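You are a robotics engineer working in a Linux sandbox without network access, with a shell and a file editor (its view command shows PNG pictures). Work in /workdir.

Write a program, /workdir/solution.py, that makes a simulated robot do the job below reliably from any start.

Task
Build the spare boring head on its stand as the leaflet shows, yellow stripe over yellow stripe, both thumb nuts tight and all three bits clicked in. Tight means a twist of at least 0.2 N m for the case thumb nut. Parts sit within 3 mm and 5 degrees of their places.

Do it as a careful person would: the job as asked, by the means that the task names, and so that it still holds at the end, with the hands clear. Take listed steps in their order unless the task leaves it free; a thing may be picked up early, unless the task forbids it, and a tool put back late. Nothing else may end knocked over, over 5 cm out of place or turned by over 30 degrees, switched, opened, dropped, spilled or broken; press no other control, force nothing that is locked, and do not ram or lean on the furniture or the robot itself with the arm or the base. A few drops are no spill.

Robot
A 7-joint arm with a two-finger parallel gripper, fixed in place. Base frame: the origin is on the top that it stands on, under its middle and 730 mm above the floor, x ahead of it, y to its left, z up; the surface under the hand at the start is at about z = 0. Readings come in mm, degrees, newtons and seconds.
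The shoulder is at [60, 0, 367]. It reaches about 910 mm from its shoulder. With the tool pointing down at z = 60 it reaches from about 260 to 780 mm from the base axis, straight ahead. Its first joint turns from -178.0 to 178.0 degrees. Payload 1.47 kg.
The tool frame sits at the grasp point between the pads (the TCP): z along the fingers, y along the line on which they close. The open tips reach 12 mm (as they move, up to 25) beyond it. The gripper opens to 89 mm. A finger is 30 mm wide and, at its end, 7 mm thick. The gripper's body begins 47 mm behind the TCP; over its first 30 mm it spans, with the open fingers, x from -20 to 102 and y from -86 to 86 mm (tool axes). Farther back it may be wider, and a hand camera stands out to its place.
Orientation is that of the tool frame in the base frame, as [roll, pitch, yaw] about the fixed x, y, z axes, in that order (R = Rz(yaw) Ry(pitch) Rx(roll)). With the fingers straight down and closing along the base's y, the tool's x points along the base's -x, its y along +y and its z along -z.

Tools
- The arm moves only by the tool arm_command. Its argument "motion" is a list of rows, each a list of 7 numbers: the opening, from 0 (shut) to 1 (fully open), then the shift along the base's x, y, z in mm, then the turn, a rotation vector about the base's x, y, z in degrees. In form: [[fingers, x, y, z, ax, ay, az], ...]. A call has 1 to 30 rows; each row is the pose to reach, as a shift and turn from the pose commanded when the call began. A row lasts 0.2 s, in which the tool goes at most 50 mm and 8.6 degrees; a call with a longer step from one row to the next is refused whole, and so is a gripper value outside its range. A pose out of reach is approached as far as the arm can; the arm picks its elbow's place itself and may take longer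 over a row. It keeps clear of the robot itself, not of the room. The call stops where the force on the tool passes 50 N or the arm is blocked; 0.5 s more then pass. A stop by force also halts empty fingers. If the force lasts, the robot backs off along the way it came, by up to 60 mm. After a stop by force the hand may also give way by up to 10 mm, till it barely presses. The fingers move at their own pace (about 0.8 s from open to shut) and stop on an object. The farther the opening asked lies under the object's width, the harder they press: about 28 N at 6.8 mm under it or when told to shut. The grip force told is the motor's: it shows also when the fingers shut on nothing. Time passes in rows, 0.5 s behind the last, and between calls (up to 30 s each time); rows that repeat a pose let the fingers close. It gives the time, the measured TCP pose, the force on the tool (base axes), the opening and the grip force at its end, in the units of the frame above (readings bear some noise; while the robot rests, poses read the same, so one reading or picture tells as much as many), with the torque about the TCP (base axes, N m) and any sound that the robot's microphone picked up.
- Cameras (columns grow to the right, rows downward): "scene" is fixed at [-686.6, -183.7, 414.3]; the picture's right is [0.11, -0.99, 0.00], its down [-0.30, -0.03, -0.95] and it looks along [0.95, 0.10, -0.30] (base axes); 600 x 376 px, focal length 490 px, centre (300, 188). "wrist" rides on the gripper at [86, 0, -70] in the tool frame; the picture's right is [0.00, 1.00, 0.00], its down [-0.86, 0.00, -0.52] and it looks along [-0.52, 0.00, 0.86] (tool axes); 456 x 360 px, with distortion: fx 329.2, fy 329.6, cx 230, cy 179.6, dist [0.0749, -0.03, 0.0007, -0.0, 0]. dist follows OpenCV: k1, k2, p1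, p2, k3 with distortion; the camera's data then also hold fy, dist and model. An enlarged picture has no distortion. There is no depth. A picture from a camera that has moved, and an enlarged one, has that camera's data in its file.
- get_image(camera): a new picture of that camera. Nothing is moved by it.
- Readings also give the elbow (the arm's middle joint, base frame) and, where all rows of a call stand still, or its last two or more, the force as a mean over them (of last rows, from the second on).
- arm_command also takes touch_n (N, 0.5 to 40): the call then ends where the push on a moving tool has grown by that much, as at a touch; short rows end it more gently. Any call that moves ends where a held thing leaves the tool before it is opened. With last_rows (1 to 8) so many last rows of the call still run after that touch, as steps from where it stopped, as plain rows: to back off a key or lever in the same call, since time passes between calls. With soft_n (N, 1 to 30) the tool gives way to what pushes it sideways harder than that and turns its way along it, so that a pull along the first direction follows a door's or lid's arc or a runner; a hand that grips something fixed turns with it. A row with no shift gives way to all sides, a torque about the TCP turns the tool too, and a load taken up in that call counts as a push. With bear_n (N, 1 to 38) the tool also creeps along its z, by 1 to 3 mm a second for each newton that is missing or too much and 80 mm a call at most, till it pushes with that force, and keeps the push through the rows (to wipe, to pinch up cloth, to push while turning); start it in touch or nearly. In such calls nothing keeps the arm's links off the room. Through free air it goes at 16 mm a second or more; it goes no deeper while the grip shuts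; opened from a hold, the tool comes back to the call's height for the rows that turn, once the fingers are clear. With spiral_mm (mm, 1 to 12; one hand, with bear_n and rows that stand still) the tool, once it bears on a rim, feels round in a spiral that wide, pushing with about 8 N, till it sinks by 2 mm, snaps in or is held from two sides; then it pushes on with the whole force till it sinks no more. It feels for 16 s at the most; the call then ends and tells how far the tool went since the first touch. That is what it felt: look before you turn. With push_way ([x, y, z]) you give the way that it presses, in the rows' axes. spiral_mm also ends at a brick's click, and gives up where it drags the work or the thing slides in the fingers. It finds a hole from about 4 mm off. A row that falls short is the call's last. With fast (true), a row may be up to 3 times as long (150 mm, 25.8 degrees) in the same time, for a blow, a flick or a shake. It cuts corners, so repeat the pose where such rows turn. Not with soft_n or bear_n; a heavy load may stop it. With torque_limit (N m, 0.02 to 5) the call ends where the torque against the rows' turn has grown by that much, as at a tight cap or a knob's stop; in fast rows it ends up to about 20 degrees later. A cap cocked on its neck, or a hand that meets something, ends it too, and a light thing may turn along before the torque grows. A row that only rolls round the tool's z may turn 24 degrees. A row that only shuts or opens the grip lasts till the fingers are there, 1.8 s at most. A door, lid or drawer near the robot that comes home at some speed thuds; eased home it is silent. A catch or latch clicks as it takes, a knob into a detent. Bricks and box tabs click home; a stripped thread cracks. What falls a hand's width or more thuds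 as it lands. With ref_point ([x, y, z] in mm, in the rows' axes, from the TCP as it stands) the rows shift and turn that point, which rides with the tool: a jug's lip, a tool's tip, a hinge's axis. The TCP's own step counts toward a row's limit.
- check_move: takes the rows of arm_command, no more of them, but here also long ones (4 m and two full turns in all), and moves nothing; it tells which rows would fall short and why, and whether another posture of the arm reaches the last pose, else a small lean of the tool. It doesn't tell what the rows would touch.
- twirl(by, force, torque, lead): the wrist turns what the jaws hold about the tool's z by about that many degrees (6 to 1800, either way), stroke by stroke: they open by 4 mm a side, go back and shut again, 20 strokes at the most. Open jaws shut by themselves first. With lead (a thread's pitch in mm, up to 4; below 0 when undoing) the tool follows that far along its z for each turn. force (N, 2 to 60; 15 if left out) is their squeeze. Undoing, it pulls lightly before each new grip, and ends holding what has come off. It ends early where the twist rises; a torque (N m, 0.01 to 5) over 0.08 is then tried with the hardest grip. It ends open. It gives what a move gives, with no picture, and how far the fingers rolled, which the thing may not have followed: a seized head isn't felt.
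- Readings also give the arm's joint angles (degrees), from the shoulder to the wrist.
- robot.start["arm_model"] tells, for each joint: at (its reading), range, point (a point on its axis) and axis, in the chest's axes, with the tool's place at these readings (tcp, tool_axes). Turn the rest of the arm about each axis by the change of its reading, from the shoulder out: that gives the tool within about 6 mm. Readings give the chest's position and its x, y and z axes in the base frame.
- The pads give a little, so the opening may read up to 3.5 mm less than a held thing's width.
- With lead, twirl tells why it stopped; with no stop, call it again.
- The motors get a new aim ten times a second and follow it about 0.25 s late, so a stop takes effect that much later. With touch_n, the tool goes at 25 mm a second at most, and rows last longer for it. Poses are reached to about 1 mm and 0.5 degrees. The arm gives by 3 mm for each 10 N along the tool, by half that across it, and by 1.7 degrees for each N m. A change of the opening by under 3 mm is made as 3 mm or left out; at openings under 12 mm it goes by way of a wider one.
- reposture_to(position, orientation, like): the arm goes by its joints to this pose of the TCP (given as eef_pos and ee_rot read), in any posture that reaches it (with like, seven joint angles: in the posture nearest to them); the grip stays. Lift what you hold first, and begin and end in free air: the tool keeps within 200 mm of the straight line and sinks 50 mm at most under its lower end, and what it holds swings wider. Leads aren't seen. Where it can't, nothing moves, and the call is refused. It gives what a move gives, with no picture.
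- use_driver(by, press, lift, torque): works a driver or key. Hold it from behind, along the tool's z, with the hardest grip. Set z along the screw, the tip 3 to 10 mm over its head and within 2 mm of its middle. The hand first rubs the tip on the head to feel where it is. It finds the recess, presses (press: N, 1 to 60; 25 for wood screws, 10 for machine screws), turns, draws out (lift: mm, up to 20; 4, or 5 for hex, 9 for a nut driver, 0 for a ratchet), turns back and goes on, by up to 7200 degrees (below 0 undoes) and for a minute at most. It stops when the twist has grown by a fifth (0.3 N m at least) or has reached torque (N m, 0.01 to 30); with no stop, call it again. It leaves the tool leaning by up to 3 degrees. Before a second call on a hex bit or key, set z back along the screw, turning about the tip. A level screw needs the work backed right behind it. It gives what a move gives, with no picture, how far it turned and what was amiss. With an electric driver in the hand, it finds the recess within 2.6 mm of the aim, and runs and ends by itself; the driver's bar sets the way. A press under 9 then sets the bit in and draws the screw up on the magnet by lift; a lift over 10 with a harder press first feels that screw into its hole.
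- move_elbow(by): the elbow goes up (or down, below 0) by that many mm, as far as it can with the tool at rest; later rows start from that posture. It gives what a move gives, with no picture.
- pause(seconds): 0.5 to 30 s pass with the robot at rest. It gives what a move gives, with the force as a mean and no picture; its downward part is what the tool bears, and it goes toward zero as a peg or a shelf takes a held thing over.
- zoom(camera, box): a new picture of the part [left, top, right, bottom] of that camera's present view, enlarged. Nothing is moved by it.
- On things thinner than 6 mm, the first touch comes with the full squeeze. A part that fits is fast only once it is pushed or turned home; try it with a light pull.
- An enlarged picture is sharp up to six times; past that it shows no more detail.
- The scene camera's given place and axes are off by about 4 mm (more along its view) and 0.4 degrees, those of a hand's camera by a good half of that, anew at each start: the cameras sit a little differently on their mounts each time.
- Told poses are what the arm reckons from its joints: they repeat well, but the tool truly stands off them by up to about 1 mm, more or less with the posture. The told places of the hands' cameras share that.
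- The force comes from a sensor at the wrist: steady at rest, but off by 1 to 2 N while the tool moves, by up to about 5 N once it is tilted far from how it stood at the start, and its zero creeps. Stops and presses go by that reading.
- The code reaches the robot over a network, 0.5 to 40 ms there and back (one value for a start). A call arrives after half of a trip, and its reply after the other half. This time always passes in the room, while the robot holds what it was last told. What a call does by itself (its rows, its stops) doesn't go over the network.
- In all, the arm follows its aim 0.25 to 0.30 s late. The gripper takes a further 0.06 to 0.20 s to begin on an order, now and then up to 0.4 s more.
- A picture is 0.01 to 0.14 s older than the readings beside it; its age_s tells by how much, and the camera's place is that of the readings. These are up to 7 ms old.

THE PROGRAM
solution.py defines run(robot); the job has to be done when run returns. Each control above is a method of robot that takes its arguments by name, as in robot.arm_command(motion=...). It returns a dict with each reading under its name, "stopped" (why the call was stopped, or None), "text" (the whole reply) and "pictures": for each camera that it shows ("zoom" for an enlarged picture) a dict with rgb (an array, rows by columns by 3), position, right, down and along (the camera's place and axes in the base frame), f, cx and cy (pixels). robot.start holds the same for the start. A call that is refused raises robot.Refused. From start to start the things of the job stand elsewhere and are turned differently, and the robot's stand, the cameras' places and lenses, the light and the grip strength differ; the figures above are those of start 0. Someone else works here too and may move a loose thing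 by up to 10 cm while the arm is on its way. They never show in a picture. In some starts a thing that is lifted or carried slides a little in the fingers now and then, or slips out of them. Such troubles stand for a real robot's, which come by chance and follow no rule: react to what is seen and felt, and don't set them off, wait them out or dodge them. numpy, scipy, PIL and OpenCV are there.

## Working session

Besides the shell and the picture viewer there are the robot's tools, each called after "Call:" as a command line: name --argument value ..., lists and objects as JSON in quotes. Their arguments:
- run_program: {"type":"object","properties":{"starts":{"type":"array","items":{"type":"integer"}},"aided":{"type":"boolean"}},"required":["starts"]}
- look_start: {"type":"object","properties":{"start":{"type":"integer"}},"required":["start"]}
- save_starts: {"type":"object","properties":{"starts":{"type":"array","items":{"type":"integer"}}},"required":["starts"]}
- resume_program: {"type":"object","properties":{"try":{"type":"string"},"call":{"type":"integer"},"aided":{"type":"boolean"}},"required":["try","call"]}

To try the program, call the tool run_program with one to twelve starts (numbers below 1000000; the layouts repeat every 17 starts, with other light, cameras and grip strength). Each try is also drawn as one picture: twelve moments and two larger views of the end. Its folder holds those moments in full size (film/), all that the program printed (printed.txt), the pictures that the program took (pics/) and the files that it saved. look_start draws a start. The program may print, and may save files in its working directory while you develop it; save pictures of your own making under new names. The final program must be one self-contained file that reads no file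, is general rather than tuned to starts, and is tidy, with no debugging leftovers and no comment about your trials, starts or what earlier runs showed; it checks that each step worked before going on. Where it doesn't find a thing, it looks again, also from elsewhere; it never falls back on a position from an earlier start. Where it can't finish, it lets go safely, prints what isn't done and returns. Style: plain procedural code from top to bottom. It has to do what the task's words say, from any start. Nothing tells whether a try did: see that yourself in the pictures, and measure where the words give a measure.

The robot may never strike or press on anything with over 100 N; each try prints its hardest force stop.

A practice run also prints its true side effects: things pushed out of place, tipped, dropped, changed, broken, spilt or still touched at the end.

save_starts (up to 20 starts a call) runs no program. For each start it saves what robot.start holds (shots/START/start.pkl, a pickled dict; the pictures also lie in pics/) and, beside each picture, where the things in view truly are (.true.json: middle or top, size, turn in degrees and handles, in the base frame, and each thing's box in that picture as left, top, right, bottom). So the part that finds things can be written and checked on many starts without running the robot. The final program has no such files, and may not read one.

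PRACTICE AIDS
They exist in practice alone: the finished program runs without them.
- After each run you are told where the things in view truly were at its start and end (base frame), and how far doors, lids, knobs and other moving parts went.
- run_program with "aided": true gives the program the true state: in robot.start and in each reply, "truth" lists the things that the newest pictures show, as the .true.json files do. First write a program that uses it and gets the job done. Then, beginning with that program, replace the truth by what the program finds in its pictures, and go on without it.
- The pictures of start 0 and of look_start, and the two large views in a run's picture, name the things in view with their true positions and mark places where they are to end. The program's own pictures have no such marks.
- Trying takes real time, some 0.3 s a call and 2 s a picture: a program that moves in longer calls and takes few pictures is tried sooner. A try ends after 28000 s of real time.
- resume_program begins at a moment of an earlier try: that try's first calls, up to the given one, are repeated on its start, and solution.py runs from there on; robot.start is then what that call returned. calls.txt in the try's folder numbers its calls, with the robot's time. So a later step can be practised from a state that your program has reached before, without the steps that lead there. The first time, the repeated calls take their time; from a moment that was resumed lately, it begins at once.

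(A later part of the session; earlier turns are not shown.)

```bash
cd /workdir && cat src/h_survey.py src/i_parts.py
```

```text
# ---------------------------------------------------------------- looking over the bench

def look_round(azimuth):
    """Turns the hand once round, high up and close to the column, and gives what it saw."""
    radius = 240 if arm_gap(tucked(azimuth, 240, 0)[None], ROBOT_BODY)[0] > 10 else 290
    rolls = np.linspace(-168, 168, 9) * (1 if joints()[6] < 0 else -1)
    return [wide_view() for roll in rolls if swing(tucked(azimuth, radius, roll))]


def bench_cells(centre=COLUMN, radius=880.0):
    """Points all over the bench, within a radius of a centre, where a part could lie."""
    cells = level_grid(radius, 22.0) + [centre[0], centre[1], 14.0]
    cells = cells[on_bench(cells, 5.0) & (np.linalg.norm((cells - centre)[:, :2], axis=1) < radius)]
    for item in W["things"]:
        if item["kind"] in SLABS:
            for solid in solids_of(item)[:3]:
                cells[gap_to(solid, cells) < 0, 2] = solid["centre"][2] + solid["half"][2] + 10
    return cells


def viewpoints(cells, wanted):
    """Poses of the tool from which each cell is seen a wanted number of times, from different sides."""
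    grid = [(a, r, roll, tilt) for a in range(-165, 166, 15) for r in (250, 340, 430, 520, 610)
            for roll in (0, 60, -60, 115, -115, 160, -160) for tilt in (0, 22)]
    p = np.array([COLUMN + r * heading(a) + 325 * UP for a, r, _, _ in grid])
    rot = np.array([pointing_down(a + roll, tilt) for a, _, roll, tilt in grid])
    near = np.linalg.norm(p[:, None, :2] - cells[::5, :2], axis=-1).min(axis=1) < 330
    p, rot = p[near], rot[near]
    q, good = inverse(p, rot, first_guess(p, rot, 0))
    solids = obstacles()
    good[good] = body_gap(q[good], solids, W["full width"]) > 25
    p, rot = p[good], rot[good]
    rays = cells - (p + rot @ LENS_PLACE)[:, None]
    local = rays @ rot @ LENS_AXES.T
    x, y = (local[..., k] / np.maximum(local[..., 2], 1.0) for k in (0, 1))
    seen = (np.abs(x) < 0.61) & (np.abs(y) < 0.47) & ((y < 0.12) | (np.abs(x) < 0.33))
    blocking = [solid for solid in solids if solid["half"].max() > 9 and solid is not BENCH_TOP]
    for k in range(len(p)):
        seen[k, seen[k]] = ~hidden_by(blocking, cells[seen[k]], p[k] + rot[k] @ LENS_PLACE)
    worth = seen * np.clip((720 - np.linalg.norm(rays, axis=-1)) / 220, 0, 1)
    rays, need, chosen = unit(rays), np.full(len(cells), float(wanted)), []
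    while len(chosen) < 16:
        gains = np.minimum(worth, need) @ need
        best = gains.argmax()
        if gains[best] < 5:
            break
        chosen.append(best)
        need = np.maximum(need - worth[best], 0)
        worth[seen[best] & (np.sum(rays * rays[best], axis=-1) > np.cos(np.radians(14)))] = 0
    chosen.sort(key=lambda k: bearing_of(p[k] - COLUMN), reverse=bool(joints()[0] > 0))
    return [(p[k], rot[k]) for k in chosen]


def survey(cells, wanted=2.5):
    set_fingers(W["full width"])
    return [wide_view() for p, rot in viewpoints(cells, wanted) if travel(p, rot)]


def close_looks(spot, radius):
    """Two enlarged views of a spot, from close by and from different sides."""
    rot = np.array([pointing_down(yaw, tilt) for tilt in (0, 22, -15) for yaw in range(0, 360, 15)] * 2)
    distance, rays = np.repeat([230.0, 330.0], len(rot) // 2), rot @ LENS_AXES[2]
    eyes = spot - distance[:, None] * rays
    p = eyes - rot @ LENS_PLACE
    q, good = postures(p, rot, obstacles())
    good[good] = body_gap(q[good], obstacles(), W["full width"]) > 20
    others = [solid for solid in obstacles()[:-1] if 4 < gap_to(solid, spot) < 250]
    around = spot + level_grid(10.0, 10.0)
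    costs = np.array([6 * hidden_by(others, around, eye).mean() if fine else np.inf for eye, fine in zip(eyes, good)])
    costs += distance / 70 + np.abs(q[:, 4]) / 60
    views = []
    set_fingers(W["full width"])
    for _ in range(5):
        best = np.argmin(costs + np.abs(q - joints()).max(axis=1) / 150)
        if len(views) == 2 or np.isinf(costs[best]):
            break
        if travel(p[best], rot[best]):
            views.append(close_view(spot, radius))
            costs += np.maximum(45 - angle_between(rays, rays[best]), 0) / 7
        costs[best] = np.inf
    return views


# ---------------------------------------------------------------- finding the parts

COLOURS = {"bronze": lambda bright, red, yellow: (red > 0.29) & (red < 0.52) & (yellow > 0.4),
           "brass": lambda bright, red, yellow: (red > 0.08) & (red < 0.3) & (yellow > 0.55),
           "orange": lambda bright, red, yellow: (red > 0.46) & (yellow > 0.2),
           "red": lambda bright, red, yellow: (red > 0.17) & (yellow < 0.2),
           "black": lambda bright, red, yellow: (bright < -0.65) & (np.abs(red) < 0.2),
           "cream": lambda bright, red, yellow: (bright > -0.55) & (np.abs(red) < 0.15) & (yellow < 0.25),
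           "steel": lambda bright, red, yellow: (np.abs(red) < 0.12) & (np.abs(yellow) < 0.2)}


def colour_match(item, views):
    """How well the views show a part's colour where it should be, from 0 to 1."""
    shape = SHAPES[item["kind"]]
    colour, low, high, radius = shape["paint"]
    spots = np.vstack([ring(radius, height, 24)[0] for height in (low, high)]
                      + [ring(np.interp(height, *shape["outside"].T), height, 24)[0]
                         for height in np.linspace(low + 1, high - 1, 4) if high > low])
    right = []
    for view in views:
        eye = camera_of(view)[0]
        points = item["pos"] + spots[unhidden(shape, spots, (eye - item["pos"]) @ item["rot"])] @ item["rot"].T
        if len(points):
            nearby = np.array([[0, 0], [1, 1], [1, -1], [-1, 1], [-1, -1]]) * 0.7 / pixel_size(view, points[0])
            bright, red, yellow = tints(sample(view["rgb"], project(view, points) + nearby[:, None]))
            around = project(view, middle(item) + np.vstack([ring(r, 0.0, 20)[0] for r in (20, 26, 32)]))
            bright -= np.median(tints(sample(view["rgb"], np.clip(around, 0, np.array(view["open"].shape[::-1]) - 1)))[0])
            seen = shows(view, points) & ~hidden_by(item.get("behind", []), points, eye)
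            right += list(COLOURS[colour](bright, red, yellow).any(axis=0)[seen])
    return min(np.mean(right) / (0.3 if colour == "red" else 0.6), 1.0) if len(right) > 8 else 0.75


def busy_spots(views, cells):
    """The cells round which the views show corners, each with its best views and the solids that may hide it."""
    solids, sizes, amounts = ROBOT_BODY + [solid for item in W["things"] for solid in solids_of(item)[:3]], [], []
    for view in (coarser(view, cells.mean(axis=0)) for view in views):
        seen = shows(view, cells) & ~hidden_by(solids, cells + 6 * UP, view["place"])
        sizes.append(np.where(seen, np.linalg.norm(cells - view["place"], axis=1) / view["f"], np.inf))
        ways = np.array([cv2.blur(np.clip(way / 20 - 1, 0, 1, dtype=np.float32), (41, 41)) for way in edge_maps(view)])
        corners = np.minimum(ways[:4], ways[4:]).max(axis=0)
        amounts.append(sample(corners, project(view, cells)) - np.percentile(corners, 35))
    spots = []
    for cell, size, amount in zip(cells, np.transpose(sizes), np.transpose(amounts)):
        best = [k for k in np.argsort(size)[:4] if np.isfinite(size[k])]
        if len(best) >= min(len(views), 2) and np.median(amount[best]) > 0.045:
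            spots.append((cell, [views[k] for k in best], [solid for solid in solids if gap_to(solid, cell) < 45 + 55 * (solid["half"].max() > 20)]))
    return spots


def tops_under(spot, margin):
    """The heights of the tops on which a part within margin of a spot could rest, with what they belong to."""
    tops = [(0.0, "bench")]
    for item in W["things"]:
        for solid in solids_of(item)[:3:2] if item["kind"] in SLABS else []:
            gap = gap_to(dict(solid, half=solid["half"] * [1, 1, 100]), spot)
            if gap < margin:
                tops = (tops if gap > -margin else []) + [(solid["centre"][2] + solid["half"][2], item["kind"])]
    return tops


def guesses(kind, spot, tilts, yaw_step):
    """All the ways in which a part could rest at a spot with these tilts, and how odd each would be."""
    shape = SHAPES[kind]
    for top, owner in tops_under(spot, 12.0):
        for tilt in tilts:
            odd = 0.06 * (top > 0) + 0.02 * (tilt > 0) + 0.04 * (tilt not in shape["rests"])
            for yaw in [0] if tilt % 180 == 0 else np.arange(0, 180 if (kind, tilt) == ("pin", 90) else 360, yaw_step):
                yield dict(resting(kind, tilt, yaw, np.r_[spot[:2], top]), odd=odd, sunk=False)
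        if 0 in tilts and owner in shape.get("sunk", {}):
            yield dict(resting(kind, 0, 0, np.r_[spot[:2], shape["sunk"][owner]]), odd=0.0, sunk=True)


def refit(item, views, reach=2.0):
    """Fits a resting part: an upright one can only slide, any other can also turn and tip."""
    if abs(item["rot"][2, 2]) > 0.999:
        return fit(item, views, (4, 4, 0.3, 0, 0, 0), reach)
    return fit(item, views, (4, 4, 1.5, 4, 4, 10), reach)


def has_room(item):
    """Whether the axis of a part keeps out of all the things that are known."""
    spine = np.array([along(item, share * SHAPES[item["kind"]]["length"]) for share in np.linspace(0.1, 0.9, 9)])
    others = [other for other in W["things"] if other["kind"] in SHAPES or not item["sunk"]]
    return all(gap_to(solid, spine).min() > 2.0 for other in others for solid in solids_of(other)
               if np.linalg.norm(other["pos"] - item["pos"]) < 320)


def candidates_for(kind, spots, tilts):
    """The likeliest places of a kind of part, each fitted and with its match."""
    rough = [(search(dict(guess, behind=solids), views[:3], 12.0), views) for spot, views, solids in spots
             for guess in guesses(kind, spot, tilts, 15 if len(spots) > 12 else 8)]
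    rough = sorted(rough, key=lambda pair: pair[0]["odd"] - pair[0]["match"])[:900]
    rough = list(itertools.islice((pair for pair in rough if has_room(pair[0])), 120))
    found = []
    for score, item, views in sorted(((item["match"] * colour_match(item, views), item, views) for item, views in rough),
                                     key=lambda triple: triple[1]["odd"] - triple[0]):
        near = [np.linalg.norm(middle(item) - middle(other)) < 12 for other in found]
        if score > 0.14 and sum(near) < 4 and len(found) < 8 + 4 * missing(kind):
            item = refit(item, views)
            score = (item["match"] + 1.3 * search(item, views, 1.5)["match"]) / 2 / SHAPES[kind].get("whole", 1.0)
            found.append(dict(item, match=score * colour_match(item, views) - item["odd"]))
    return found


def missing(kind):
    return SHAPES[kind]["count"] - sum(item["kind"] == kind for item in W["things"])


def find_parts(views, cells, limits):
    """Adds to the known things those missing parts that the views show in the cells. It tries them upright, then
    lying, then leaning; limits are the matches that it is content with after each of these. Gives the places
    where a part that is still missing might be, the likeliest first."""
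    candidates = []
    for stage, enough in zip(("upright", "lying", "leaning"), limits):
        kinds = [kind for kind in SHAPES if missing(kind)]
        spots = busy_spots(views, cells) if kinds and views and len(cells) else []
        for kind in kinds:
            tilts = [tilt for tilt in SHAPES[kind]["rests"] if (tilt % 180 == 0) == (stage == "upright")]
            candidates += candidates_for(kind, spots, [22.0, 45.0, 66.0] if stage == "leaning" else tilts)
        for item in sorted(candidates, key=lambda item: (0.25 - item["match"]) * len(sketch(item["kind"], 45)[0]) ** 0.3):
            if item["match"] > enough and missing(item["kind"]) and has_room(item):
                W["things"].append(item)
    return [middle(item) for item in sorted(candidates, key=lambda item: -item["match"])
            if missing(item["kind"]) and has_room(item)]


def loose_parts():
    return [item for item in W["things"] if item["kind"] in SHAPES and "seat" not in item]


def forget(*items):
    W["things"] = [other for other in W["things"] if not any(other is item for item in items)]


def inspect(spot):
    """Looks closely at a spot for whatever part is missing. Tells whether it saw the spot."""
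    views = close_looks(spot, 55.0)
    known = list(W["things"])
    find_parts(views, bench_cells(spot, 33.0), (0.7, 0.7, 0.42))
    for item in W["things"][len(known):]:
        item["sure"] = True
    return bool(views)


def take_stock(views, cells, hunches):
    """Finds the missing parts in these views and takes a close look at each find that is not plain. While parts
    are missing after that, it looks at up to so many other likely places."""
    for _ in range(6):
        places = find_parts(views, cells, (0.5, 0.42, 0.36))
        unsure = [item for item in loose_parts() if not item.get("sure") and (item["odd"] > 0 or item["match"] < 0.56)]
        for item in unsure:
            forget(item)
            if not inspect(middle(item)):
                W["things"].append(dict(item, sure=True))
            cells = cells[np.linalg.norm((cells - middle(item))[:, :2], axis=1) > 24]
        if not unsure:
            break
    for _ in range(hunches):
        if places and any(missing(kind) for kind in SHAPES):
            inspect(places[0])
            places = [place for place in places if np.linalg.norm(place - places[0]) > 25]
```

```bash
cd /workdir && cat src/j_hand.py src/j_seat.py
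```

```text
# ---------------------------------------------------------------- taking, carrying and setting down

def loose(kind):
    return [item for item in W["things"] if item["kind"] == kind and "seat" not in item]


def solids_near(item):
    return [solid for solid in obstacles(item)[:-1] if gap_to(solid, middle(item)) < 110]


def look_for(kind, spot=None):
    """Looks for one more thing of a kind: at a spot, then round it, then all over the bench."""
    known = len(loose(kind))
    if spot is not None and kind in SHAPES:
        inspect(spot)
    for centre, radius in [(spot, 150.0)] * (spot is not None) + [(COLUMN, 880.0)] * 2:
        if len(loose(kind)) > known:
            break
        views = survey(bench_cells(centre, radius), 3.0)
        if views:
            find_slabs(views)
            take_stock(views, bench_cells(centre, radius), 1 if radius < 200 else 6)
    return len(loose(kind)) > known


def look_again(item):
    """A loose thing as the hand sees it from where it hovers, or None if it is no longer there."""
    item = dict(item, behind=[solid for solid in solids_near(item) if solid["half"].max() > 6 and not item.get("sunk")])
    if item["kind"] == "case":
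        seen = settle(item, [wide_view()])
        return seen if seen["match"] > 0.55 else None
    views = [close_view(middle(item), SHAPES[item["kind"]]["length"] / 2 + 22.0)]
    seen = max((refit(guess, views) for guess in (item, search(item, views, 12.0))), key=lambda guess: guess["match"])
    return seen if seen["match"] * colour_match(seen, views) > 0.45 * SHAPES[item["kind"]].get("whole", 1.0) else None


def holding():
    return abs(W["now"]["grip_width"] - W["held width"] + 0.7) < 3.0


def in_hand():
    """The held thing in the base frame."""
    p, rot = measured_pose()
    return thing(W["held"]["kind"], p + rot @ W["held"]["pos"], rot @ W["held"]["rot"])


def note_hold(item):
    """Notes how a thing lies in the tool's frame, squared up between the pads."""
    p, rot = measured_pose()
    held = thing(item["kind"], (item["pos"] - p) @ rot, rot.T @ item["rot"])
    centre = middle(held)
    across = held["rot"][:, 1] * np.sign(held["rot"][1, 1]) if item["kind"] == "case" else unit(
        np.cross(held["rot"][:, 2], np.cross([0.0, 1.0, 0.0], held["rot"][:, 2])))
    square = turn_onto(across, [0.0, 1.0, 0.0]) if abs(held["rot"][1, 2]) < 0.7 else np.eye(3)
    W["held"] = thing(item["kind"], centre * [1, 0, 1] + square @ (held["pos"] - centre), square @ held["rot"])


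def back_off(distance):
    return shift(-distance * W["aim"][1][:, 2], pace=18.0)


def let_go(opening):
    set_fingers(opening)
    W["held"] = None
    back_off(45.0)


def close_on(item, grip, spin):
    """Comes down round a thing from where the hand hovers and shuts the fingers. Tells whether they hold it."""
    p, rot = (part[0] for part in tool_poses(item, grip, [spin]))
    way, opening = rot[:, 2], W["now"]["grip_width"]
    move(p - way * ((p - measured_pose()[0]) @ way), rot)
    tare()
    if move(p - 3.0 * way, pace=5.0, touch_n=6.0):
        move(p, pace=1.0, touch_n=3.0, rest=2)
    if (p - measured_pose()[0]) @ way < 2.5:
        set_fingers(0.0)
        W["held width"] = width_of(item["kind"], grip)
        if holding():
            note_hold(item)
            return True
    let_go(opening)
    return False


def lift_out():
    """Lifts the held thing. Where the robot's plate overhangs it, it is drawn out from under that first."""
    p, rot = W["aim"]
    steps = np.array([length * heading(angle) for length in range(0, 121, 15) for angle in range(0, 360, 15)])
    rots, balls = np.tile(rot, (len(steps), 1, 1)), np.vstack([hand_balls(W["now"]["grip_width"], True), held_balls()])
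    clear = np.all([tool_gap(p + steps + height * UP, rots, held_balls(), [ROBOT_PLATE]) > 3 for height in (40, 60, 80)], axis=0)
    room = np.min([tool_gap(p + share * steps + 22.0 * UP, rots, balls, obstacles()[:-1], 8.0) for share in (0.5, 1.0)], axis=0)
    step = steps[0 if clear[0] else np.argmax(1000 * clear + 10 * room - np.linalg.norm(steps, axis=1))]
    shift(22.0 * UP, pace=7.0, rest=0) and (clear[0] or shift(step, pace=10.0, touch_n=8.0)) and shift(28.0 * UP, pace=14.0)


def take(plan):
    """Takes a loose thing and lifts it. Where it is not as expected, it is looked for and nothing is taken."""
    item, grip = plan["item"], plan["grip"]
    p, rot = (part[0] for part in tool_poses(item, grip, [plan["take"]]))
    set_fingers(plan["opening"])
    if not travel(p - HOVER * rot[:, 2], rot, p):
        item["troubles"] = item.get("troubles", 0) + 1
        return False
    seen, spot = look_again(item), middle(item)
    if seen:
        item.update(pos=seen["pos"], rot=seen["rot"])
        if np.linalg.norm(middle(item) - spot) > 3.5:
            return False
    forget(item)
    if seen and close_on(item, grip, plan["take"]):
        lift_out()
        if holding():
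            return True
        W["held"] = None
    look_for(item["kind"], spot)
    return False


def check_hold():
    """Looks at how the held thing lies between the pads now, since it may have slid. Tells whether it was made out."""
    part, rot = in_hand(), measured_pose()[1]
    length = SHAPES[part["kind"]]["length"] if part["kind"] in SHAPES else 150.0
    views = [close_view(middle(part), length / 2 + 14.0)]
    basis = np.column_stack([unit(np.cross(rot[:, 1], UP)), rot[:, 1], UP])
    slack = (0.3, 0.1, 1.5, 0.1, 1.0, 0.0) if part["kind"] in SHAPES else (1.5, 0.5, 1.5, 0.5, 1.0, 0.5)
    seen = fit(part, views, slack, 1.2, basis)
    if seen["match"] < 0.62:
        tips = [turn(angle * rot[:, 1]) for angle in (0, 4, -4, 8, -8, 13, -13, 19, -19)]
        pinch = measured_pose()[0] + fingertip(W["held width"]) * rot[:, 2] - 3.0 * rot[:, 2]
        slid = sorted((dict(part, pos=pinch + tip @ (part["pos"] - pinch) - drop * UP, rot=tip @ part["rot"])
                       for tip in tips for drop in np.arange(-2.0, 12.0, 0.8)), key=lambda guess: -match(guess, views))
        other = max((fit(guess, views, slack, 1.2, basis) for guess in slid[:4]), key=lambda guess: guess["match"])
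        seen = other if other["match"] > seen["match"] + 0.08 else seen
    moved = np.linalg.norm(middle(seen) - middle(part)) > 1.2 or angle_between(seen["rot"][:, 2], part["rot"][:, 2]) > 2.0
    if seen["match"] > 0.45 and moved:
        note_hold(seen)
    return seen["match"] > 0.3


def pose_for(goal, rot, height):
    """The pose near these tool axes at which the held thing stands a height above a goal."""
    held = W["held"]
    if held["kind"] == "case":
        rot = goal["rot"] @ held["rot"].T
    else:
        rot = turn_onto(rot @ held["rot"][:, 2], goal["rot"][:, 2]) @ rot
    return goal["pos"] + height * UP - rot @ held["pos"], rot


def height_above(goal):
    return in_hand()["pos"][2] - goal["pos"][2]


def carry(plan):
    """Brings the held thing to just above its goal. Tells whether it is there."""
    goal, spin = plan["goal"], plan["put"]
    for _ in range(3):
        rot = tool_poses(goal, plan["grip"], [spin])[1][0]
        if travel(*pose_for(goal, rot, goal["travel"] + 30.0), pose_for(goal, rot, 0.0)[0]):
            break
        cost, spin = rate_placing(goal, plan["grip"], obstacles())
        if np.isinf(cost) or not holding():
            return False
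    else:
        return False
    if not (holding() and check_hold()):
        return False
    move(*pose_for(goal, rot, goal["travel"] + 22.0))
    tare()
    move(*pose_for(goal, rot, goal["travel"] + 3.0), pace=4.0, touch_n=5.0)
    return holding()


def set_down(plan):
    """Lowers the held thing onto the bench and leaves it there."""
    goal = plan["goal"]
    shift(-(height_above(goal) + 1.5) * UP, pace=0.8, touch_n=2.0, rest=2)
    shift(0.3 * max(felt()[2] - 1.0 - 5.0 * (goal["kind"] == "case"), 0.0) * UP)
    let_go(W["held width"] + 8.0)
    item = thing(goal["kind"], goal["pos"], goal["rot"])
    if goal["kind"] in SHAPES:
        axis = goal["rot"][:, 2]
        item = resting(goal["kind"], angle_between(axis, UP), bearing_of(axis), middle(goal) * [1, 1, 0])
    W["things"].append(dict(item, sure=True))


def put_aside(plan):
    """Gets rid of the held thing. If it is still in the fingers, it is set on a free part of the bench the way it
    lay before, or else back where it came from. Tells where it is."""
    if holding():
        shift(40.0 * UP, pace=10.0)
        origin = middle(plan["item"])
        p, rot = (part[0] for part in tool_poses(plan["item"], plan["grip"], [plan["take"]]))
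        for spot, yaw in [(spot, yaw) for yaw in (0, 90, -90, 180) for spot in free_spots(None)] + [(origin, 0)]:
            spin = about_z(bearing_of(spot - COLUMN) - bearing_of(origin - COLUMN) + yaw)
            low = np.r_[spot[:2], origin[2]] + spin @ (p - origin)
            if not holding() or travel(low + 50.0 * UP, spin @ rot, low):
                break
        for _ in range(8):
            if not (holding() and shift(-55.0 * UP, pace=2.0, touch_n=2.0)):
                break
    spot = np.r_[middle(in_hand())[:2], 12.0]
    if holding():
        let_go(W["held width"] + 8.0)
    W["held"] = None
    return spot


# ---------------------------------------------------------------- getting a part home in its seat

def sideways():
    return felt() * [1.0, 1.0, 0.0]


def snapped():
    return "snap" in W["heard"]


def push(force, depth):
    """Pushes straight down with a growing force, at most depth further or until a bit snaps in. It gives way to side
    loads, and makes up for the arm's creeping outward under load."""
    floor, allowed = measured_pose()[0][2] - depth, felt()[2]
    for _ in range(36):
        if snapped() or felt()[2] > force - 1.5 or measured_pose()[0][2] < floor:
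            break
        wanted = min(force, max(felt()[2], 0.0) + 7.0)
        if not shift(0.33 * (felt()[2] - wanted) * UP + 0.16 * (allowed - wanted) * outward() + 0.16 * sideways(), rest=2):
            break
        allowed = wanted


def wobble(force, lean, pivot):
    """Bears down while the tool's axis goes round a point on a narrow cone."""
    phase, on = np.arange(1, 31) * np.pi / 3, np.r_[np.ones(28), 0.0, 0.0]
    rows = np.zeros((30, 7))
    rows[:, 0], rows[:, 1:4] = opening_of(None), 0.16 * ((felt()[2] - force) * outward() + sideways())
    rows[:, 4], rows[:, 5] = lean * on * np.cos(phase), lean * on * np.sin(phase)
    command(rows, bear_n=force, push_way=[0.0, 0.0, -1.0], ref_point=(pivot - measured_pose()[0]).tolist())
    W["aim"] = measured_pose()


def feel_for_hole():
    rows = [[opening_of(None), 0.0, 0.0, 0.0, 0.0, 0.0, 0.0]] * 3
    command(rows, bear_n=9.0, spiral_mm=4.0, push_way=[0.0, 0.0, -1.0])
    W["aim"] = measured_pose()


def work_down(goal):
    """Lowers the held part into or onto its seat as far as the grip can push it. Tells whether it got past the rim."""
    kind, rim, idle = goal["kind"], goal["travel"] - 2.0, 0
    while idle < 3 and holding() and height_above(goal) > 0.8 and not snapped():
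        start = height_above(goal)
        shift(-min(start + 1.5, 56.0) * UP, pace=2.0, touch_n=4.0, rest=2)
        caught = height_above(goal)
        if caught < 0.8 or not holding():
            break
        push(9.0 if caught > rim else 15.0, min(caught, 3.0))
        if height_above(goal) > rim:
            feel_for_hole()
        elif height_above(goal) > max(0.8, caught - 2.5) and not snapped():
            wobble(14.0, 0.4 if kind == "case" else 1.5, middle(in_hand()))
            idle += 3 if kind == "bearing" else 1
        relax()
        idle += start - height_above(goal) < 1.0
    return holding() and height_above(goal) < rim


def height_in_seat(seat):
    """How far above its place a part stands in its seat; None if it isn't there. Where a look from the hand's present
    place leaves a doubt, it looks from two more."""
    kind, highest = seat["kind"], seat["travel"] + 3.0
    item = dict(thing(kind, seat["pos"], seat["rot"]), behind=solids_near(seat) if kind in SHAPES else [])
    spot = middle(item) + highest / 3 * UP
    radius = (SHAPES[kind]["length"] if kind in SHAPES else 170.0) / 2 + highest / 3 + 12.0
    for look, enough in ((lambda: [close_view(spot, radius)], 0.55), (lambda: close_looks(spot, radius), 0.38)):
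        views = look()
        guesses = sorted((dict(item, pos=item["pos"] + height * UP) for height in np.arange(-1.0, highest, 0.7)),
                         key=lambda guess: -match(guess, views))
        seen = max((fit(guess, views, (0.02, 0.02, 2.0, 0, 0, 0), 1.0) for guess in guesses[:3]), key=lambda guess: guess["match"])
        colour = colour_match(seen, views) if kind in ("bush", "bearing", "nut", "drill") else 1.0
        if seen["match"] * colour > enough * (0.8 if kind in ("case", "cup bit") else 1.0):
            return seen["pos"][2] - seat["pos"][2]
    return None


def press(seat, height, force):
    """Presses on a part's top with the fingertips: shut, or astride what stands out of it."""
    kind = seat["kind"]
    width = {"bearing": 15.6, "cup bit": 12.0, "case": 26.0}.get(kind, 0.0)
    top = along(seat, {"case": 40.0, "cup bit": 54.0}.get(kind) or SHAPES[kind]["length"])
    home = top + fingertip(width) * UP
    others = obstacles(*[item for item in W["things"][1:] if np.linalg.norm((item["pos"] - seat["pos"])[:2]) < 4])
    yaws = bearing_of(seat["rot"][:, 0]) + (np.array([0.0, 180.0]) if kind == "case" else SPINS)
    rot = np.array([pointing_down(yaw) for yaw in yaws])
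    costs = rate_poses(np.tile(home + 0.5 * UP, (len(rot), 1)), rot, [width], others, [(height + 45.0) * UP], 0.3)
    rot = rot[np.argmin(costs + np.abs(wrap(yaws - bearing_of(measured_pose()[1][:, 0]))) / 90)]
    set_fingers(width)
    if np.isinf(costs.min()) or not travel(home + (max(height, 22.0 * (kind == "bearing")) + 30.0) * UP, rot, home + 0.5 * UP):
        return
    tare()
    if move(home + (height + 4.0) * UP, rot, pace=3.0, touch_n=4.0):
        shift(-(height + 6.0) * UP, pace=1.5, touch_n=3.0, rest=2)
    push(force, height + 4.0)
    for _ in range(3):
        if measured_pose()[0][2] - home[2] < 2.0 or kind not in ("bearing", "case"):
            break
        wobble(24.0, 3.5 if kind == "bearing" else 1.0, measured_pose()[0] - (fingertip(width) + 6.0) * UP)
        push(force, height + 4.0)
    relax()
    shift((home[2] + 50.0 - measured_pose()[0][2]) * UP, pace=18.0)


def drive_home(seat):
    """Checks how deep a part sits and presses it on until it is home. Gives its last height, None if it is gone."""
    height = height_in_seat(seat)
    for force, enough in ((34.0, 1.0), (45.0, 1.3), (45.0, 1.8)):
        if height is not None and height > enough:
            press(seat, height, force)
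            height = height_in_seat(seat)
    return height


def click_in(seat):
    """Pushes the held bit down until it snaps in, if need be with the fingertips on its top. Tells whether it did."""
    push(24.0, height_above(seat) + 3.0)
    relax()
    let_go(W["held width"] + 6.0)
    for _ in range(2):
        height = None if snapped() else height_in_seat(seat)
        if height is not None:
            press(seat, height, 47.0)
    return snapped()


# ---------------------------------------------------------------- the thumb nuts

PITCH = 1.25


def allow_for_turning(seat):
    """Notes in a nut's seat the spin from which the hand can turn farthest clockwise, and how far that is."""
    rolls = np.arange(-156.0, 157.0, 12.0)
    spins = bearing_of(seat["pos"] - COLUMN) - rolls - bearing_of(seat["rot"][:, 0])
    p, rot = tool_poses(seat, grips_for("nut", 0)[0][0], spins)
    free = np.isfinite(rate_poses(p, rot, [26.0, 35.0], obstacles(seat), [50 * UP], 1.2))
    runs = [(count, -abs(rolls[k] + 6 * count), k) for k in range(len(rolls)) for count in range(1, 15)
            if k + count < len(rolls) and free[k:k + count + 1].all()]
    count, _, first = max(runs, default=(2, 0, len(rolls) // 2))
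    seat.update(spins=[spins[first]], span=12.0 * count)


def stroke(angle, pace=24.0, **options):
    """Turns the held nut clockwise and follows it down its thread. Tells whether the twist ended that."""
    count = int(np.ceil(abs(angle) / pace))
    shares = np.minimum(np.arange(1, count + 2) / count, 1.0)
    rows = np.zeros((len(shares), 7))
    rows[:, 3], rows[:, 6] = -shares * angle * PITCH / 360.0, -shares * angle
    reply = command(rows, **options)
    W["aim"] = measured_pose()
    return "torque grew" in reply["text"]


def fresh_hold(p, rot):
    """Opens the fingers round a nut, rolls the hand back to a pose and shuts them again."""
    set_fingers(34.0)
    start, start_rot = W["aim"]
    angle = (bearing_of(rot[:, 0]) - bearing_of(start_rot[:, 0]) + 90.0) % 360.0 - 90.0
    shares = np.linspace(0, 1, int(abs(angle) / 23.0) + 2)[1:]
    command([[opening_of(None), 0.0, 0.0, 0.0, 0.0, 0.0, share * angle] for share in shares])
    W["aim"] = measured_pose()
    move(p, rot, rest=0)
    tare()
    set_fingers(0.0)


def screw_down(seat):
    """Runs the held nut down its stud and tightens it. Tells whether it bore 0.32 N m twice over."""
    p, rot = (part[0] for part in tool_poses(seat, grips_for("nut", 0)[0][0], seat["spins"]))
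    shift(-(height_above(seat) - 3.0) * UP, pace=1.0, touch_n=2.5, rest=2)
    stroke(seat["span"], 12.0, bear_n=4.0)
    relax()
    stops = 0
    for _ in range(int(4600 / seat["span"])):
        fresh_hold(p, rot)
        if not holding():
            break
        p = p + 0.12 * sideways()
        ended = stroke(min(seat["span"], 48.0), 4.0, torque_limit=0.32) if stops else stroke(seat["span"], torque_limit=0.15)
        stops = stops + 1 if ended else 0
        if stops == 3:
            break
    let_go(34.0)
    return stops == 3
```

```bash
cd /workdir && cat src/k_run.py dev/w.py dev/off.py dev/t9.py dev/t13.py
```

```text
# ---------------------------------------------------------------- the whole job

def begin(robot):
    W.clear()
    W.update({"robot": robot, "now": robot.start, "heard": "", "free force": np.zeros(3), "shut": False, "held": None,
              "full width": robot.start["grip_width"], "mount error": np.zeros(6), "things": [], "walls": [],
              "balked": []})
    W["aim"] = measured_pose()
    learn_arm(robot.start)


def learn_room():
    """Finds the stand, the leaflet and the walls. Tells whether the hand may now move about."""
    azimuth = np.clip(bearing_of(measured_pose()[0] - COLUMN), -50, 50)
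    views = []
    for _ in range(3):
        views += look_round(azimuth)
        W["stand"] = find_stand(views) if views else None
        leaflet = W["stand"] and find_leaflet(views)
        if leaflet:
            W["things"] = [W["stand"], leaflet]
            find_walls(views)
            find_slabs(views)
            return True
        azimuth -= np.copysign(20, azimuth)
    return False


def find_slabs(views):
    for kind in ("spindle holder", "bit holder", "case"):
        known = [item for item in W["things"] if item["kind"] == kind]
        slab = None if known and "seat" in known[0] else find_slab(kind, views)
        if slab:
            forget(*known)
            W["things"].append(slab)


def calibrate():
    """Looks at the stand from right above it, at two heights and with the hand turned four ways. That gives the
    camera's place on the hand, and the stand's place as the arm reckons it there."""
    stand, views = W["stand"], []
    azimuth = bearing_of(stand["pos"] - COLUMN)
    for height, rolls in ((270.0, (-135, -45, 45, 135)), (165.0, (135, 45, -45, -135))):
        views += [wide_view() for roll in rolls 
                  if travel(at(stand, 0, 0, height), pointing_down(azimuth + roll), at(stand, 0, 0, 100))]
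    if len(views) > 2:
        stand.update(settle(stand, views, True))
    return len(views) > 2 and stand["match"] > 0.5


def learn_bench():
    cells = bench_cells()
    views = survey(cells)
    W["things"][1] = find_leaflet(views) or W["things"][1]
    find_walls(views)
    find_slabs(views)
    take_stock(views, bench_cells(), 4)


def plan_clearing(item, seat, least):
    """A move that takes a neighbour out of a part's way, if it is the neighbours that hinder; else None."""
    known, spot = W["things"], middle(item)
    near = [other for other in loose_parts() if other is not item and np.linalg.norm(middle(other) - spot) < 90]
    forget(*near)
    helps = near and plan_next_move(item, seat, least)
    W["things"] = known
    for other in sorted(near, key=lambda other: np.linalg.norm(middle(other) - spot)) if helps else []:
        standing = other["rot"][2, 2] > 0.99 and other["kind"] != "drill"
        plan = plan_move(other, bench_goals(other, 0.0 if standing else SHAPES[other["kind"]]["lies"]), LEANS, least)
        if plan:
            return plan
    return None


def next_plan(seat):
    """The best next move of a loose part of the seat's kind. Failing that, a part that is in the way is moved off;
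    failing that too, the fingers may brush past things."""
    parts = sorted(loose(seat["kind"]), key=lambda item: (item.get("troubles", 0), -round(item["rot"][2, 2], 1)))
    for least, planner, item in itertools.product((1.2, 0.0, -1.5), (plan_next_move, plan_clearing), parts):
        plan = planner(item, seat, least)
        if plan:
            return plan
    return None


def finish(seat, goal):
    """Brings the part that the hand holds over its seat home and makes sure of it. Tells whether it is done."""
    kind, done = seat["kind"], True
    if kind != "nut" and not work_down(goal):
        return False
    W["things"].append(seat)
    if kind == "nut":
        done = screw_down(seat)
    elif kind in ("drill", "cup bit"):
        done = click_in(seat)
    else:
        relax()
        let_go(W["held width"] + 5.5)
    height = height_in_seat(seat) if kind in ("nut", "drill", "cup bit") else drive_home(seat)
    if done and height is not None and height < 2.4:
        return True
    if kind == "nut" and height is not None and height < 8.0:
        seat["stuck"] = True
        return False
    forget(seat)
    if height is not None:
        W["things"].append(dict(thing(kind, seat["pos"] + height * UP, seat["rot"]), sure=True, sunk=True, troubles=-9))
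    return False


def fill(seat):
    """Fetches a part for a seat and fits it. Tells whether that worked."""
    kind = seat["kind"]
    if kind == "nut":
        allow_for_turning(seat)
    for _ in range(16):
        if "stuck" in seat or not (loose(kind) or look_for(kind)):
            break
        plan = next_plan(seat)
        if not plan and not (kind in SHAPES and missing(kind) and look_for(kind)):
            break
        if not (plan and take(plan)):
            continue
        W["heard"] = ""
        if carry(plan):
            if "seat" not in plan["goal"]:
                set_down(plan)
            elif finish(seat, plan["goal"]):
                return True
        if W["held"]:
            look_for(plan["item"]["kind"], put_aside(plan))
    return False


# The leaflet's steps: the part, its places on the stand, the height of its lower end when it is home and when it
# first meets its seat, and how far above that end the fingertips have to stay.
STEPS = [("pin", DOWELS, 44.0, BLOCK_TOP, 13.0), ("bush", BORES, 47.0, BLOCK_TOP, 10.0),
         ("drive spindle", BORES[:1], 42.0, 65.0, 0.0), ("side spindle", BORES[1:], 51.0, 65.0, 0.0),
         ("bearing", BORES, 76.0, 110.0, 0.0), ("case", [(0.0, 0.0)], BLOCK_TOP, STUD_TOP, 0.0),
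         ("nut", STUDS, CASE_TOP, STUD_TOP, 0.0), ("drill", BORES[1:], 91.0, 110.0, 21.0),
         ("cup bit", BORES[:1], 91.0, 110.0, 21.0)]


def all_seats():
    return [dict(thing(kind, at(W["stand"], x, y, z), W["stand"]["rot"]), seat=True, travel=mouth - z, drop=0.0, tips=tips)
            for kind, places, z, mouth, tips in STEPS for x, y in places]


def withdraw():
    p, rot = measured_pose()
    if p[2] < 260.0:
        travel(np.r_[p[:2], 280.0], pointing_down(bearing_of(rot[:, 0]))) or back_off(60.0)


def run(robot):
    begin(robot)
    if not (learn_room() and calibrate()):
        print("Not done: the stand and its leaflet were not found, so nothing was built.")
        return
    learn_bench()
    seats = all_seats()
    while seats and fill(seats[0]):
        seats.pop(0)
    withdraw()
    print("Not done: " + ", ".join(seat["kind"] for seat in seats) if seats else "The boring head is built.")
import pickle, time, copy
RESUME = None
np.set_printoptions(suppress=True, precision=1, linewidth=200)
D = dict(calls=0, truth=[], t0=time.time(), stand=None, n=0, fits=[])
LOG = open('log.txt', 'a')
NAMES = {'bronze bush': 'bush', 'needle bearing': 'bearing', 'dowel pin': 'pin', 'gear case': 'case', 'case thumb nut': 'nut', 'dowel drill': 'drill', 'hinge cup bit': 'cup bit'}
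def log(*a): print(f"[{D['calls']} {W['now']['time_s']:.0f}s]", *a, file=LOG, flush=True)
class Proxy:
    def __init__(s, r): s.r = r; s.start = r.start; s.Refused = r.Refused
    def __getattr__(s, n):
        def f(**k):
            D['calls'] += 1
            try: r = getattr(s.r, n)(**k)
            except s.Refused as e: log('   REFUSED', n, str(e)[:150]); raise
            if n == 'zoom' and r.get('truth'):
                D['truth'] = r['truth']
                for t in r['truth']:
                    if 'stand' in t['name']: D['stand'] = t
            if n != 'zoom':
                ex = [l[:170] for l in r['text'].split('\n') if not l.startswith(('chest', 'elbow', 'joint', 'time_s', 'eef', 'ee_rot', 'ft_force', 'moment', 'grip_', 'stops so', 'mean f', 'truth'))]
                ex = ['touch' if 'as much as was asked' in l else l for l in ex]
                log('     .', n[:3], {a: b for a, b in k.items() if a in ('touch_n', 'bear_n', 'torque_limit', 'spiral_mm')} or '', r['eef_pos'], 'F', (np.array(r['ft_force']) - W['free force']), 'Mz', r['moment'][2], 'w', r['grip_width'],
                    *(['q', np.round(r['joint angles']).astype(int), 'dq', round(np.abs(np.array(k['like']) - r['joint angles']).max())] if n[:3] == 'rep' else []), *ex)
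            return r
        return f
def true_near(item):
    T = [t for t in D['truth'] if NAMES.get(t['name'], t['name']) == item['kind']]
    c = middle(item) - (20 * item['rot'][:, 2] if item['kind'] == 'case' else 0)
    if not T: return ''
    t = min(T, key=lambda t: np.linalg.norm(t['centre'] - c))
    return f"true-est {np.array(t['centre']) - c} tilt {t.get('tilt')} vs {angle_between(item['rot'][:, 2], UP):.1f}" + (f" yaw {wrap(t['yaw'] + 180 - bearing_of(item['rot'][:, 0])):.2f}" if item['kind'] == 'case' else '')
def snap(name, items, view):
    im = view['rgb'].copy()
    for it, col in zip(items, ((0, 255, 0), (255, 0, 255))):
        for u in project(view, visible_edges(it, view, max(0.7, 3 * pixel_size(view, middle(it))))[0]):
            im[int(np.clip(round(u[1]), 0, im.shape[0] - 1)), int(np.clip(round(u[0]), 0, im.shape[1] - 1))] = col
    cv2.imwrite(f"v{D['calls']:04d}_{name}.jpg", im[..., ::-1])
def wrapf(name, after=None, before=None):
    f = globals()[name]
    def g(*a, **k):
        if before: before(*a, **k)
        r = f(*a, **k)
        if after: after(r, *a, **k)
        return r
    globals()[name] = g
def save(tag):
    def clean(v): return {k: x for k, x in v.items()}
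    pickle.dump(({k: v for k, v in W.items() if k not in ('robot', 'now')}, {k: v for k, v in D.items() if k not in ('view', 'fits', 'nom')}), open(f"state_{D['calls']}.pkl", 'wb')); log('STATE', tag, f"real {time.time() - D['t0']:.0f}")
def b_fill(seat): save(f"{D['n']} {seat['kind']}")
def a_fill(r, seat): D['n'] += bool(r); log('FILLED' if r else 'FAILED', seat['kind'])
wrapf('fill', a_fill, b_fill)
wrapf('next_plan', lambda p, s: log(' plan', p and (p['item']['kind'], middle(p['item']), round(angle_between(p['item']['rot'][:, 2], UP)), p['grip'], 'seat' in p['goal'], round(p['cost'], 1))))
wrapf('look_again', lambda r, it: log('  look', r and (round(r['match'], 2), middle(r) - middle(it), true_near(r))))
wrapf('close_view', lambda v, *a: D.update(view=v))
wrapf('fit', lambda r, *a, **k: D['fits'].append(r))
def b_hold(): D['nom'] = in_hand(); D['fits'] = []
def a_hold(r):
    part, seen = D['nom'], max(D['fits'], key=lambda f: f['match']); log('  hold', r, round(seen['match'], 2), len(D['fits']), 'fit-nom', seen['pos'] - part['pos'], round(angle_between(seen['rot'][:, 2], part['rot'][:, 2]), 1), 'NOM', true_near(part), 'NOW', true_near(in_hand())); snap('hold', [seen, part], D['view'])
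    pickle.dump((part, {k: v for k, v in D['view'].items() if k != 'soft'}, W['mount error'], measured_pose(), D['truth']), open(f"hold_{D['calls']}.pkl", 'wb'))
wrapf('check_hold', a_hold, b_hold)
def a_height(r, seat):
    seen = max(D['fits'], key=lambda f: f['match']); log('  height', r and round(r, 1), round(seen['match'], 2), 'SEAT', true_near(seat)); snap('height', [seen], D['view'])
wrapf('height_in_seat', a_height, lambda seat: D.update(fits=[]))
for n in ('take', 'carry', 'work_down', 'press', 'click_in', 'screw_down', 'look_for', 'put_aside', 'inspect', 'calibrate'):
    wrapf(n, lambda r, *a, n=n, **k: log('  ' + n, r))
wrapf('wobble', lambda r, *a: log('    wobbled to', round(in_hand()['pos'][2], 1) if W['held'] else W['now']['eef_pos']))
wrapf('travel', lambda r, *a: r or log('  travel FAILED', a[0]))
wrapf('learn_bench', lambda r: log('BENCH', W['mount error'], 'stand', W['stand']['pos'], round(bearing_of(W['stand']['rot'][:, 0]), 2), round(W['stand']['match'], 2), D['stand'] and (D['stand']['centre'], D['stand']['yaw']), len(loose_parts()), [(t['kind'][:3], round(t['match'], 2)) for t in loose_parts() if t['match'] < .6]))
STOP = 99
_run = run
def run(robot):
    if RESUME is None and STOP == 99:
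        W['now'] = robot.start; W['free force'] = np.zeros(3); _run(Proxy(robot)); log('END'); return
    begin(Proxy(robot))
    if RESUME:
        w, d = pickle.load(open(RESUME, 'rb')); W.update(w); D.update(d, t0=time.time())
    else:
        learn_room(); calibrate(); learn_bench()
    seats = all_seats()[D['n']:STOP]
    while seats and fill(seats[0]): seats.pop(0)
    save('end'); print('left', len(seats))
exec(open('/workdir/dev/lib.py').read())
class Rb: pass
def state(run, call):
    n=int(run.split('start')[1])%17
    r=Rb(); r.start=pickle.load(open(f'/workdir/shots/{n}/start.pkl','rb')); begin(r)
    w,d=pickle.load(open(f'/workdir/runs/{run}/state_{call}.pkl','rb')); W.update(w); W['now']=dict(W['now']); return d
def setq(q,width=None):
    p,rot,_,_=forward(np.array(q,float)); W['now'].update({'joint angles':list(q),'eef_pos':p[0].tolist(),'ee_rot':Rotation.from_matrix(rot[0]).as_euler('xyz',degrees=True).tolist()}); W['aim']=p[0],rot[0]
    if width: W['now']['grip_width']=width
def pics_of(run, first=0, last=10**9):
    """all zoom pictures of a run: (number, view)"""
    out=[]
    for f in sorted(glob.glob(f'/workdir/runs/{run}/pics/*_zoom.png'), key=lambda f:int(f.split('/')[-1].split('_')[0])):
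        k=int(f.split('/')[-1].split('_')[0])
        if first<=k<=last: out.append((k,f))
    return out
def crops(run, spot, radius=45, size=300, most=12, first=0, last=10**9):
    found=[]
    for k,f in pics_of(run, first, last):
        d=json.load(open(f[:-4]+'.json')); l=np.array([d['right'],d['down'],d['along']])@(np.array(spot)-d['position'])
        if l[2]<50: continue
        u=l[:2]/l[2]*d['f']+[d['cx'],d['cy']]
        if 30<u[0]<426 and 30<u[1]<330: found.append((l[2]/d['f'],k,f,u))
    ims=[]
    for s,k,f,u in sorted(found)[:most]:
        im=cv2.imread(f)[...,::-1]; z=size/(2*radius/s)
        M=np.array([[z,0,size/2-z*u[0]],[0,z,size/2-z*u[1]]]); c=cv2.warpAffine(im,M,(size,size),flags=cv2.INTER_CUBIC)
        cv2.putText(c,f'{k} {s:.2f}',(4,14),0,.5,(0,255,0),1); ims.append(c)
    return ims
def views_of(run, first=0, last=10**9, width=88.8):
    """(number, view, wide?) for all looks of a run"""
    P=pics_of(run,first,last); out=[]; i=0
    while i<len(P):
        ds=[json.load(open(f[:-4]+'.json')) for k,f in P[i:i+4]]
        if len(ds)==4 and all(np.allclose(d['position'],ds[0]['position'],atol=1) and abs(d['f']-ds[0]['f'])<60 for d in ds):
            out.append((P[i][0],join_tiles([dict(d,rgb=cv2.imread(f)[...,::-1].copy()) for d,(k,f) in zip(ds,P[i:i+4])],width),True)); i+=4
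        else: out.append((P[i][0],loadpic(P[i][1],width),False)); i+=1
    return out
exec(open('/workdir/dev/data.py').read())
for n in map(int,sys.argv[1:]):
    sv,truth=room(n); t0=time.time(); c=bench_cells(); ns=len(busy_spots(sv,c)); pl=find_parts(sv,c,(0.5,0.42,0.36))
    P=[p for p in W['things'] if p['kind'] in SHAPES]; T=[t for t in truth if t['kind'] in SHAPES]; bad=[]
    for p in P:
        tilt=angle_between(p['rot'][:,2],UP)
        t=[t for t in T if t['kind']==p['kind'] and np.linalg.norm(middle(p)-t['centre'])<3.5 and abs(tilt-t['tilt'])<6]
        if t: T.remove(t[0])
        else: bad.append(('FALSE',p['kind'],middle(p).round().tolist(),round(tilt),round(float(p['match']),2)))
    print(n,ns,round(time.time()-t0),'s',[(p['kind'][:3],round(float(p['match']),2)) for p in sorted(P,key=lambda p:p['match'])[:3]],bad,[('MISS',t['kind'],t['centre'],t['tilt']) for t in T],[p.round().tolist() for p in pl[:4]],flush=True)
    pickle.dump(W['things'],open(f'/tmp/things{n}.pkl','wb'))
"""kinematic dry run: python3 dev/t13.py DROPS layouts..."""
exec(open('/workdir/dev/data.py').read())
src=open('/workdir/dev/off.py').read(); exec(src[src.index('def setq'):src.index('def pics_of')])
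OUT=[]
def swing(q,pose=None,splits=2): setq(q); return True
def goto(p,rot):
    q,ok=inverse(p,rot,joints(),None); setq(q[0]); return ok[0]
def set_fingers(w): W['now']['grip_width']=w
def do(plan):
    item,grip=plan['item'],plan['grip']; p,rot=(x[0] for x in tool_poses(item,grip,[plan['take']])); set_fingers(plan['opening'])
    if not travel(p-HOVER*rot[:,2],rot,p): item['troubles']=item.get('troubles',0)+1; OUT.append('!take%s%s'%(p.round().astype(int).tolist(),np.round(W['balked'][-1:]).astype(int).tolist())); return False
    goto(p,rot); forget(item); W['held width']=width_of(item['kind'],grip); set_fingers(W['held width']-.7); note_hold(item); goto(p+50*UP,rot)
    if 'goal' not in plan:
        OUT.append('ends'); spot=free_spots(None)[0]; W['held']=None; W['things'].append(resting(item['kind'],90,bearing_of(item['rot'][:,2])+bearing_of(spot-COLUMN)-bearing_of(middle(item)-COLUMN),spot)); goto(p+120*UP,rot); return False
    goal,spin=plan['goal'],plan['put']
    for _ in range(3):
        rot=tool_poses(goal,grip,[spin])[1][0]
        if travel(*pose_for(goal,rot,goal['travel']+30.),pose_for(goal,rot,0.)[0]): break
        OUT.append('!carry'); cost,spin=rate_placing(goal,grip,obstacles())
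        if np.isinf(cost): W['held']=None; W['things'].append(item); return False
    p,rot=pose_for(goal,rot,0.); W['held']=None; goto(p,rot); goto(p-45*rot[:,2],rot); g=goal
    if grip[0]!=0 and item['kind']!='cup bit' or 'seat' not in g or plan['cost']>16:
        OUT.append(f"{item['kind'][:4]}{angle_between(item['rot'][:,2],UP):.0f}>{'S' if 'seat' in g else 'B%.0f'%angle_between(g['rot'][:,2],UP)}:{grip[0]:.0f}c{plan['cost']:.0f}")
    if 'seat' in g: return True
    ax=g['rot'][:,2]; W['things'].append(resting(g['kind'],angle_between(ax,UP),bearing_of(ax),middle(g)*[1,1,0]) if g['kind'] in SHAPES else thing(g['kind'],g['pos'],g['rot']))
def can_press(seat):
    kind=seat['kind']; width={"bearing":15.6,"cup bit":12.0,"case":26.0}.get(kind,0.0); height=22. if kind=='bearing' else 4.
    home=along(seat,{"case":40.0,"cup bit":54.0}.get(kind) or SHAPES[kind]["length"])+fingertip(width)*UP
    others=obstacles(*[item for item in W["things"][1:] if np.linalg.norm((item["pos"]-seat["pos"])[:2])<4])
    yaws=bearing_of(seat["rot"][:,0])+(np.array([0.0,180.0]) if kind=="case" else SPINS); rot=np.array([pointing_down(y) for y in yaws])
    costs=rate_poses(np.tile(home+0.5*UP,(len(rot),1)),rot,[width],others,[(height+45.0)*UP],0.3); set_fingers(width)
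    return np.isfinite(costs.min()) and travel(home+(height+30)*UP,rot[costs.argmin()],home+.5*UP)
drops=int(sys.argv[1])
for n in map(int,sys.argv[2:]):
    rng=np.random.default_rng(n+100*drops)
    sv,truth=room(n); W['now']=dict(W['now']); W['things']=pickle.load(open(f'/tmp/things{n}.pkl','rb')); W['stand']=W['things'][0]; setq(tucked(0,330,0),88)
    for it in W['things']:
        if it['kind']=='bearing' and it['rot'][2,2]<0: it.update(resting('bearing',0,0,middle(it)*[1,1,0]+[0,0,it['pos'][2]-12]))
        if n==10 and it['kind']=='bush' and .5<it['rot'][2,2]<.99: it.update(resting('bush',0,0,[476,-317,10]))
        if n==12 and it['kind']=='pin' and it['pos'][0]>450: it.update(resting('pin',64,-85,[211,510,0]))
    OUT.clear(); t0=time.time()
    for seat in all_seats():
        kind=seat['kind']
        if kind=='nut': allow_for_turning(seat); OUT.append(f"span{seat['span']:.0f}") if seat['span']<168 else 0
        if drops and kind!='case':
            old=loose(kind)[0]; forget(old)
            for k in range(99):
                spot=(middle(old)+rng.random()*(seat['pos']-middle(old))+rng.normal(0,60,3))*[1,1,0]; tops=tops_under(spot,14.)
                it=dict(resting(kind,rng.choice([t for t in SHAPES[kind]['rests'] if t>0]),rng.uniform(0,360),spot+[0,0,tops[0][0]]),sunk=False,troubles=-1)
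                if len(tops)==1 and on_bench(spot[None],20)[0] and has_room(it) and min(gap_to(s,middle(it)) for s in obstacles()[:-1])>SHAPES[kind]['outside'][:,1].max(): break
            rest=loose(kind); forget(*rest); W['things'].append(it); hidden=[dict(r,seat=True) for r in rest]; W['things']+=hidden
            OUT.append(f"| {kind[:4]}@{spot[0]:.0f},{spot[1]:.0f},{tops[0][0]:.0f}")
        for k in range(8):
            pl=next_plan(seat)
            if not pl: OUT.append('NONE '+kind); forget(*loose(kind)[:1]); break
            if do(pl): break
        else: OUT.append('LOOP '+kind); forget(*loose(kind)[:1])
        if drops and kind!='case':
            for h in hidden: del h['seat']
        W['things'].append(seat)
        if not drops and kind!='nut' and not can_press(seat): OUT.append('NOPRESS '+kind)
    print(n,round(time.time()-t0),'s',' '.join(OUT),flush=True)
```

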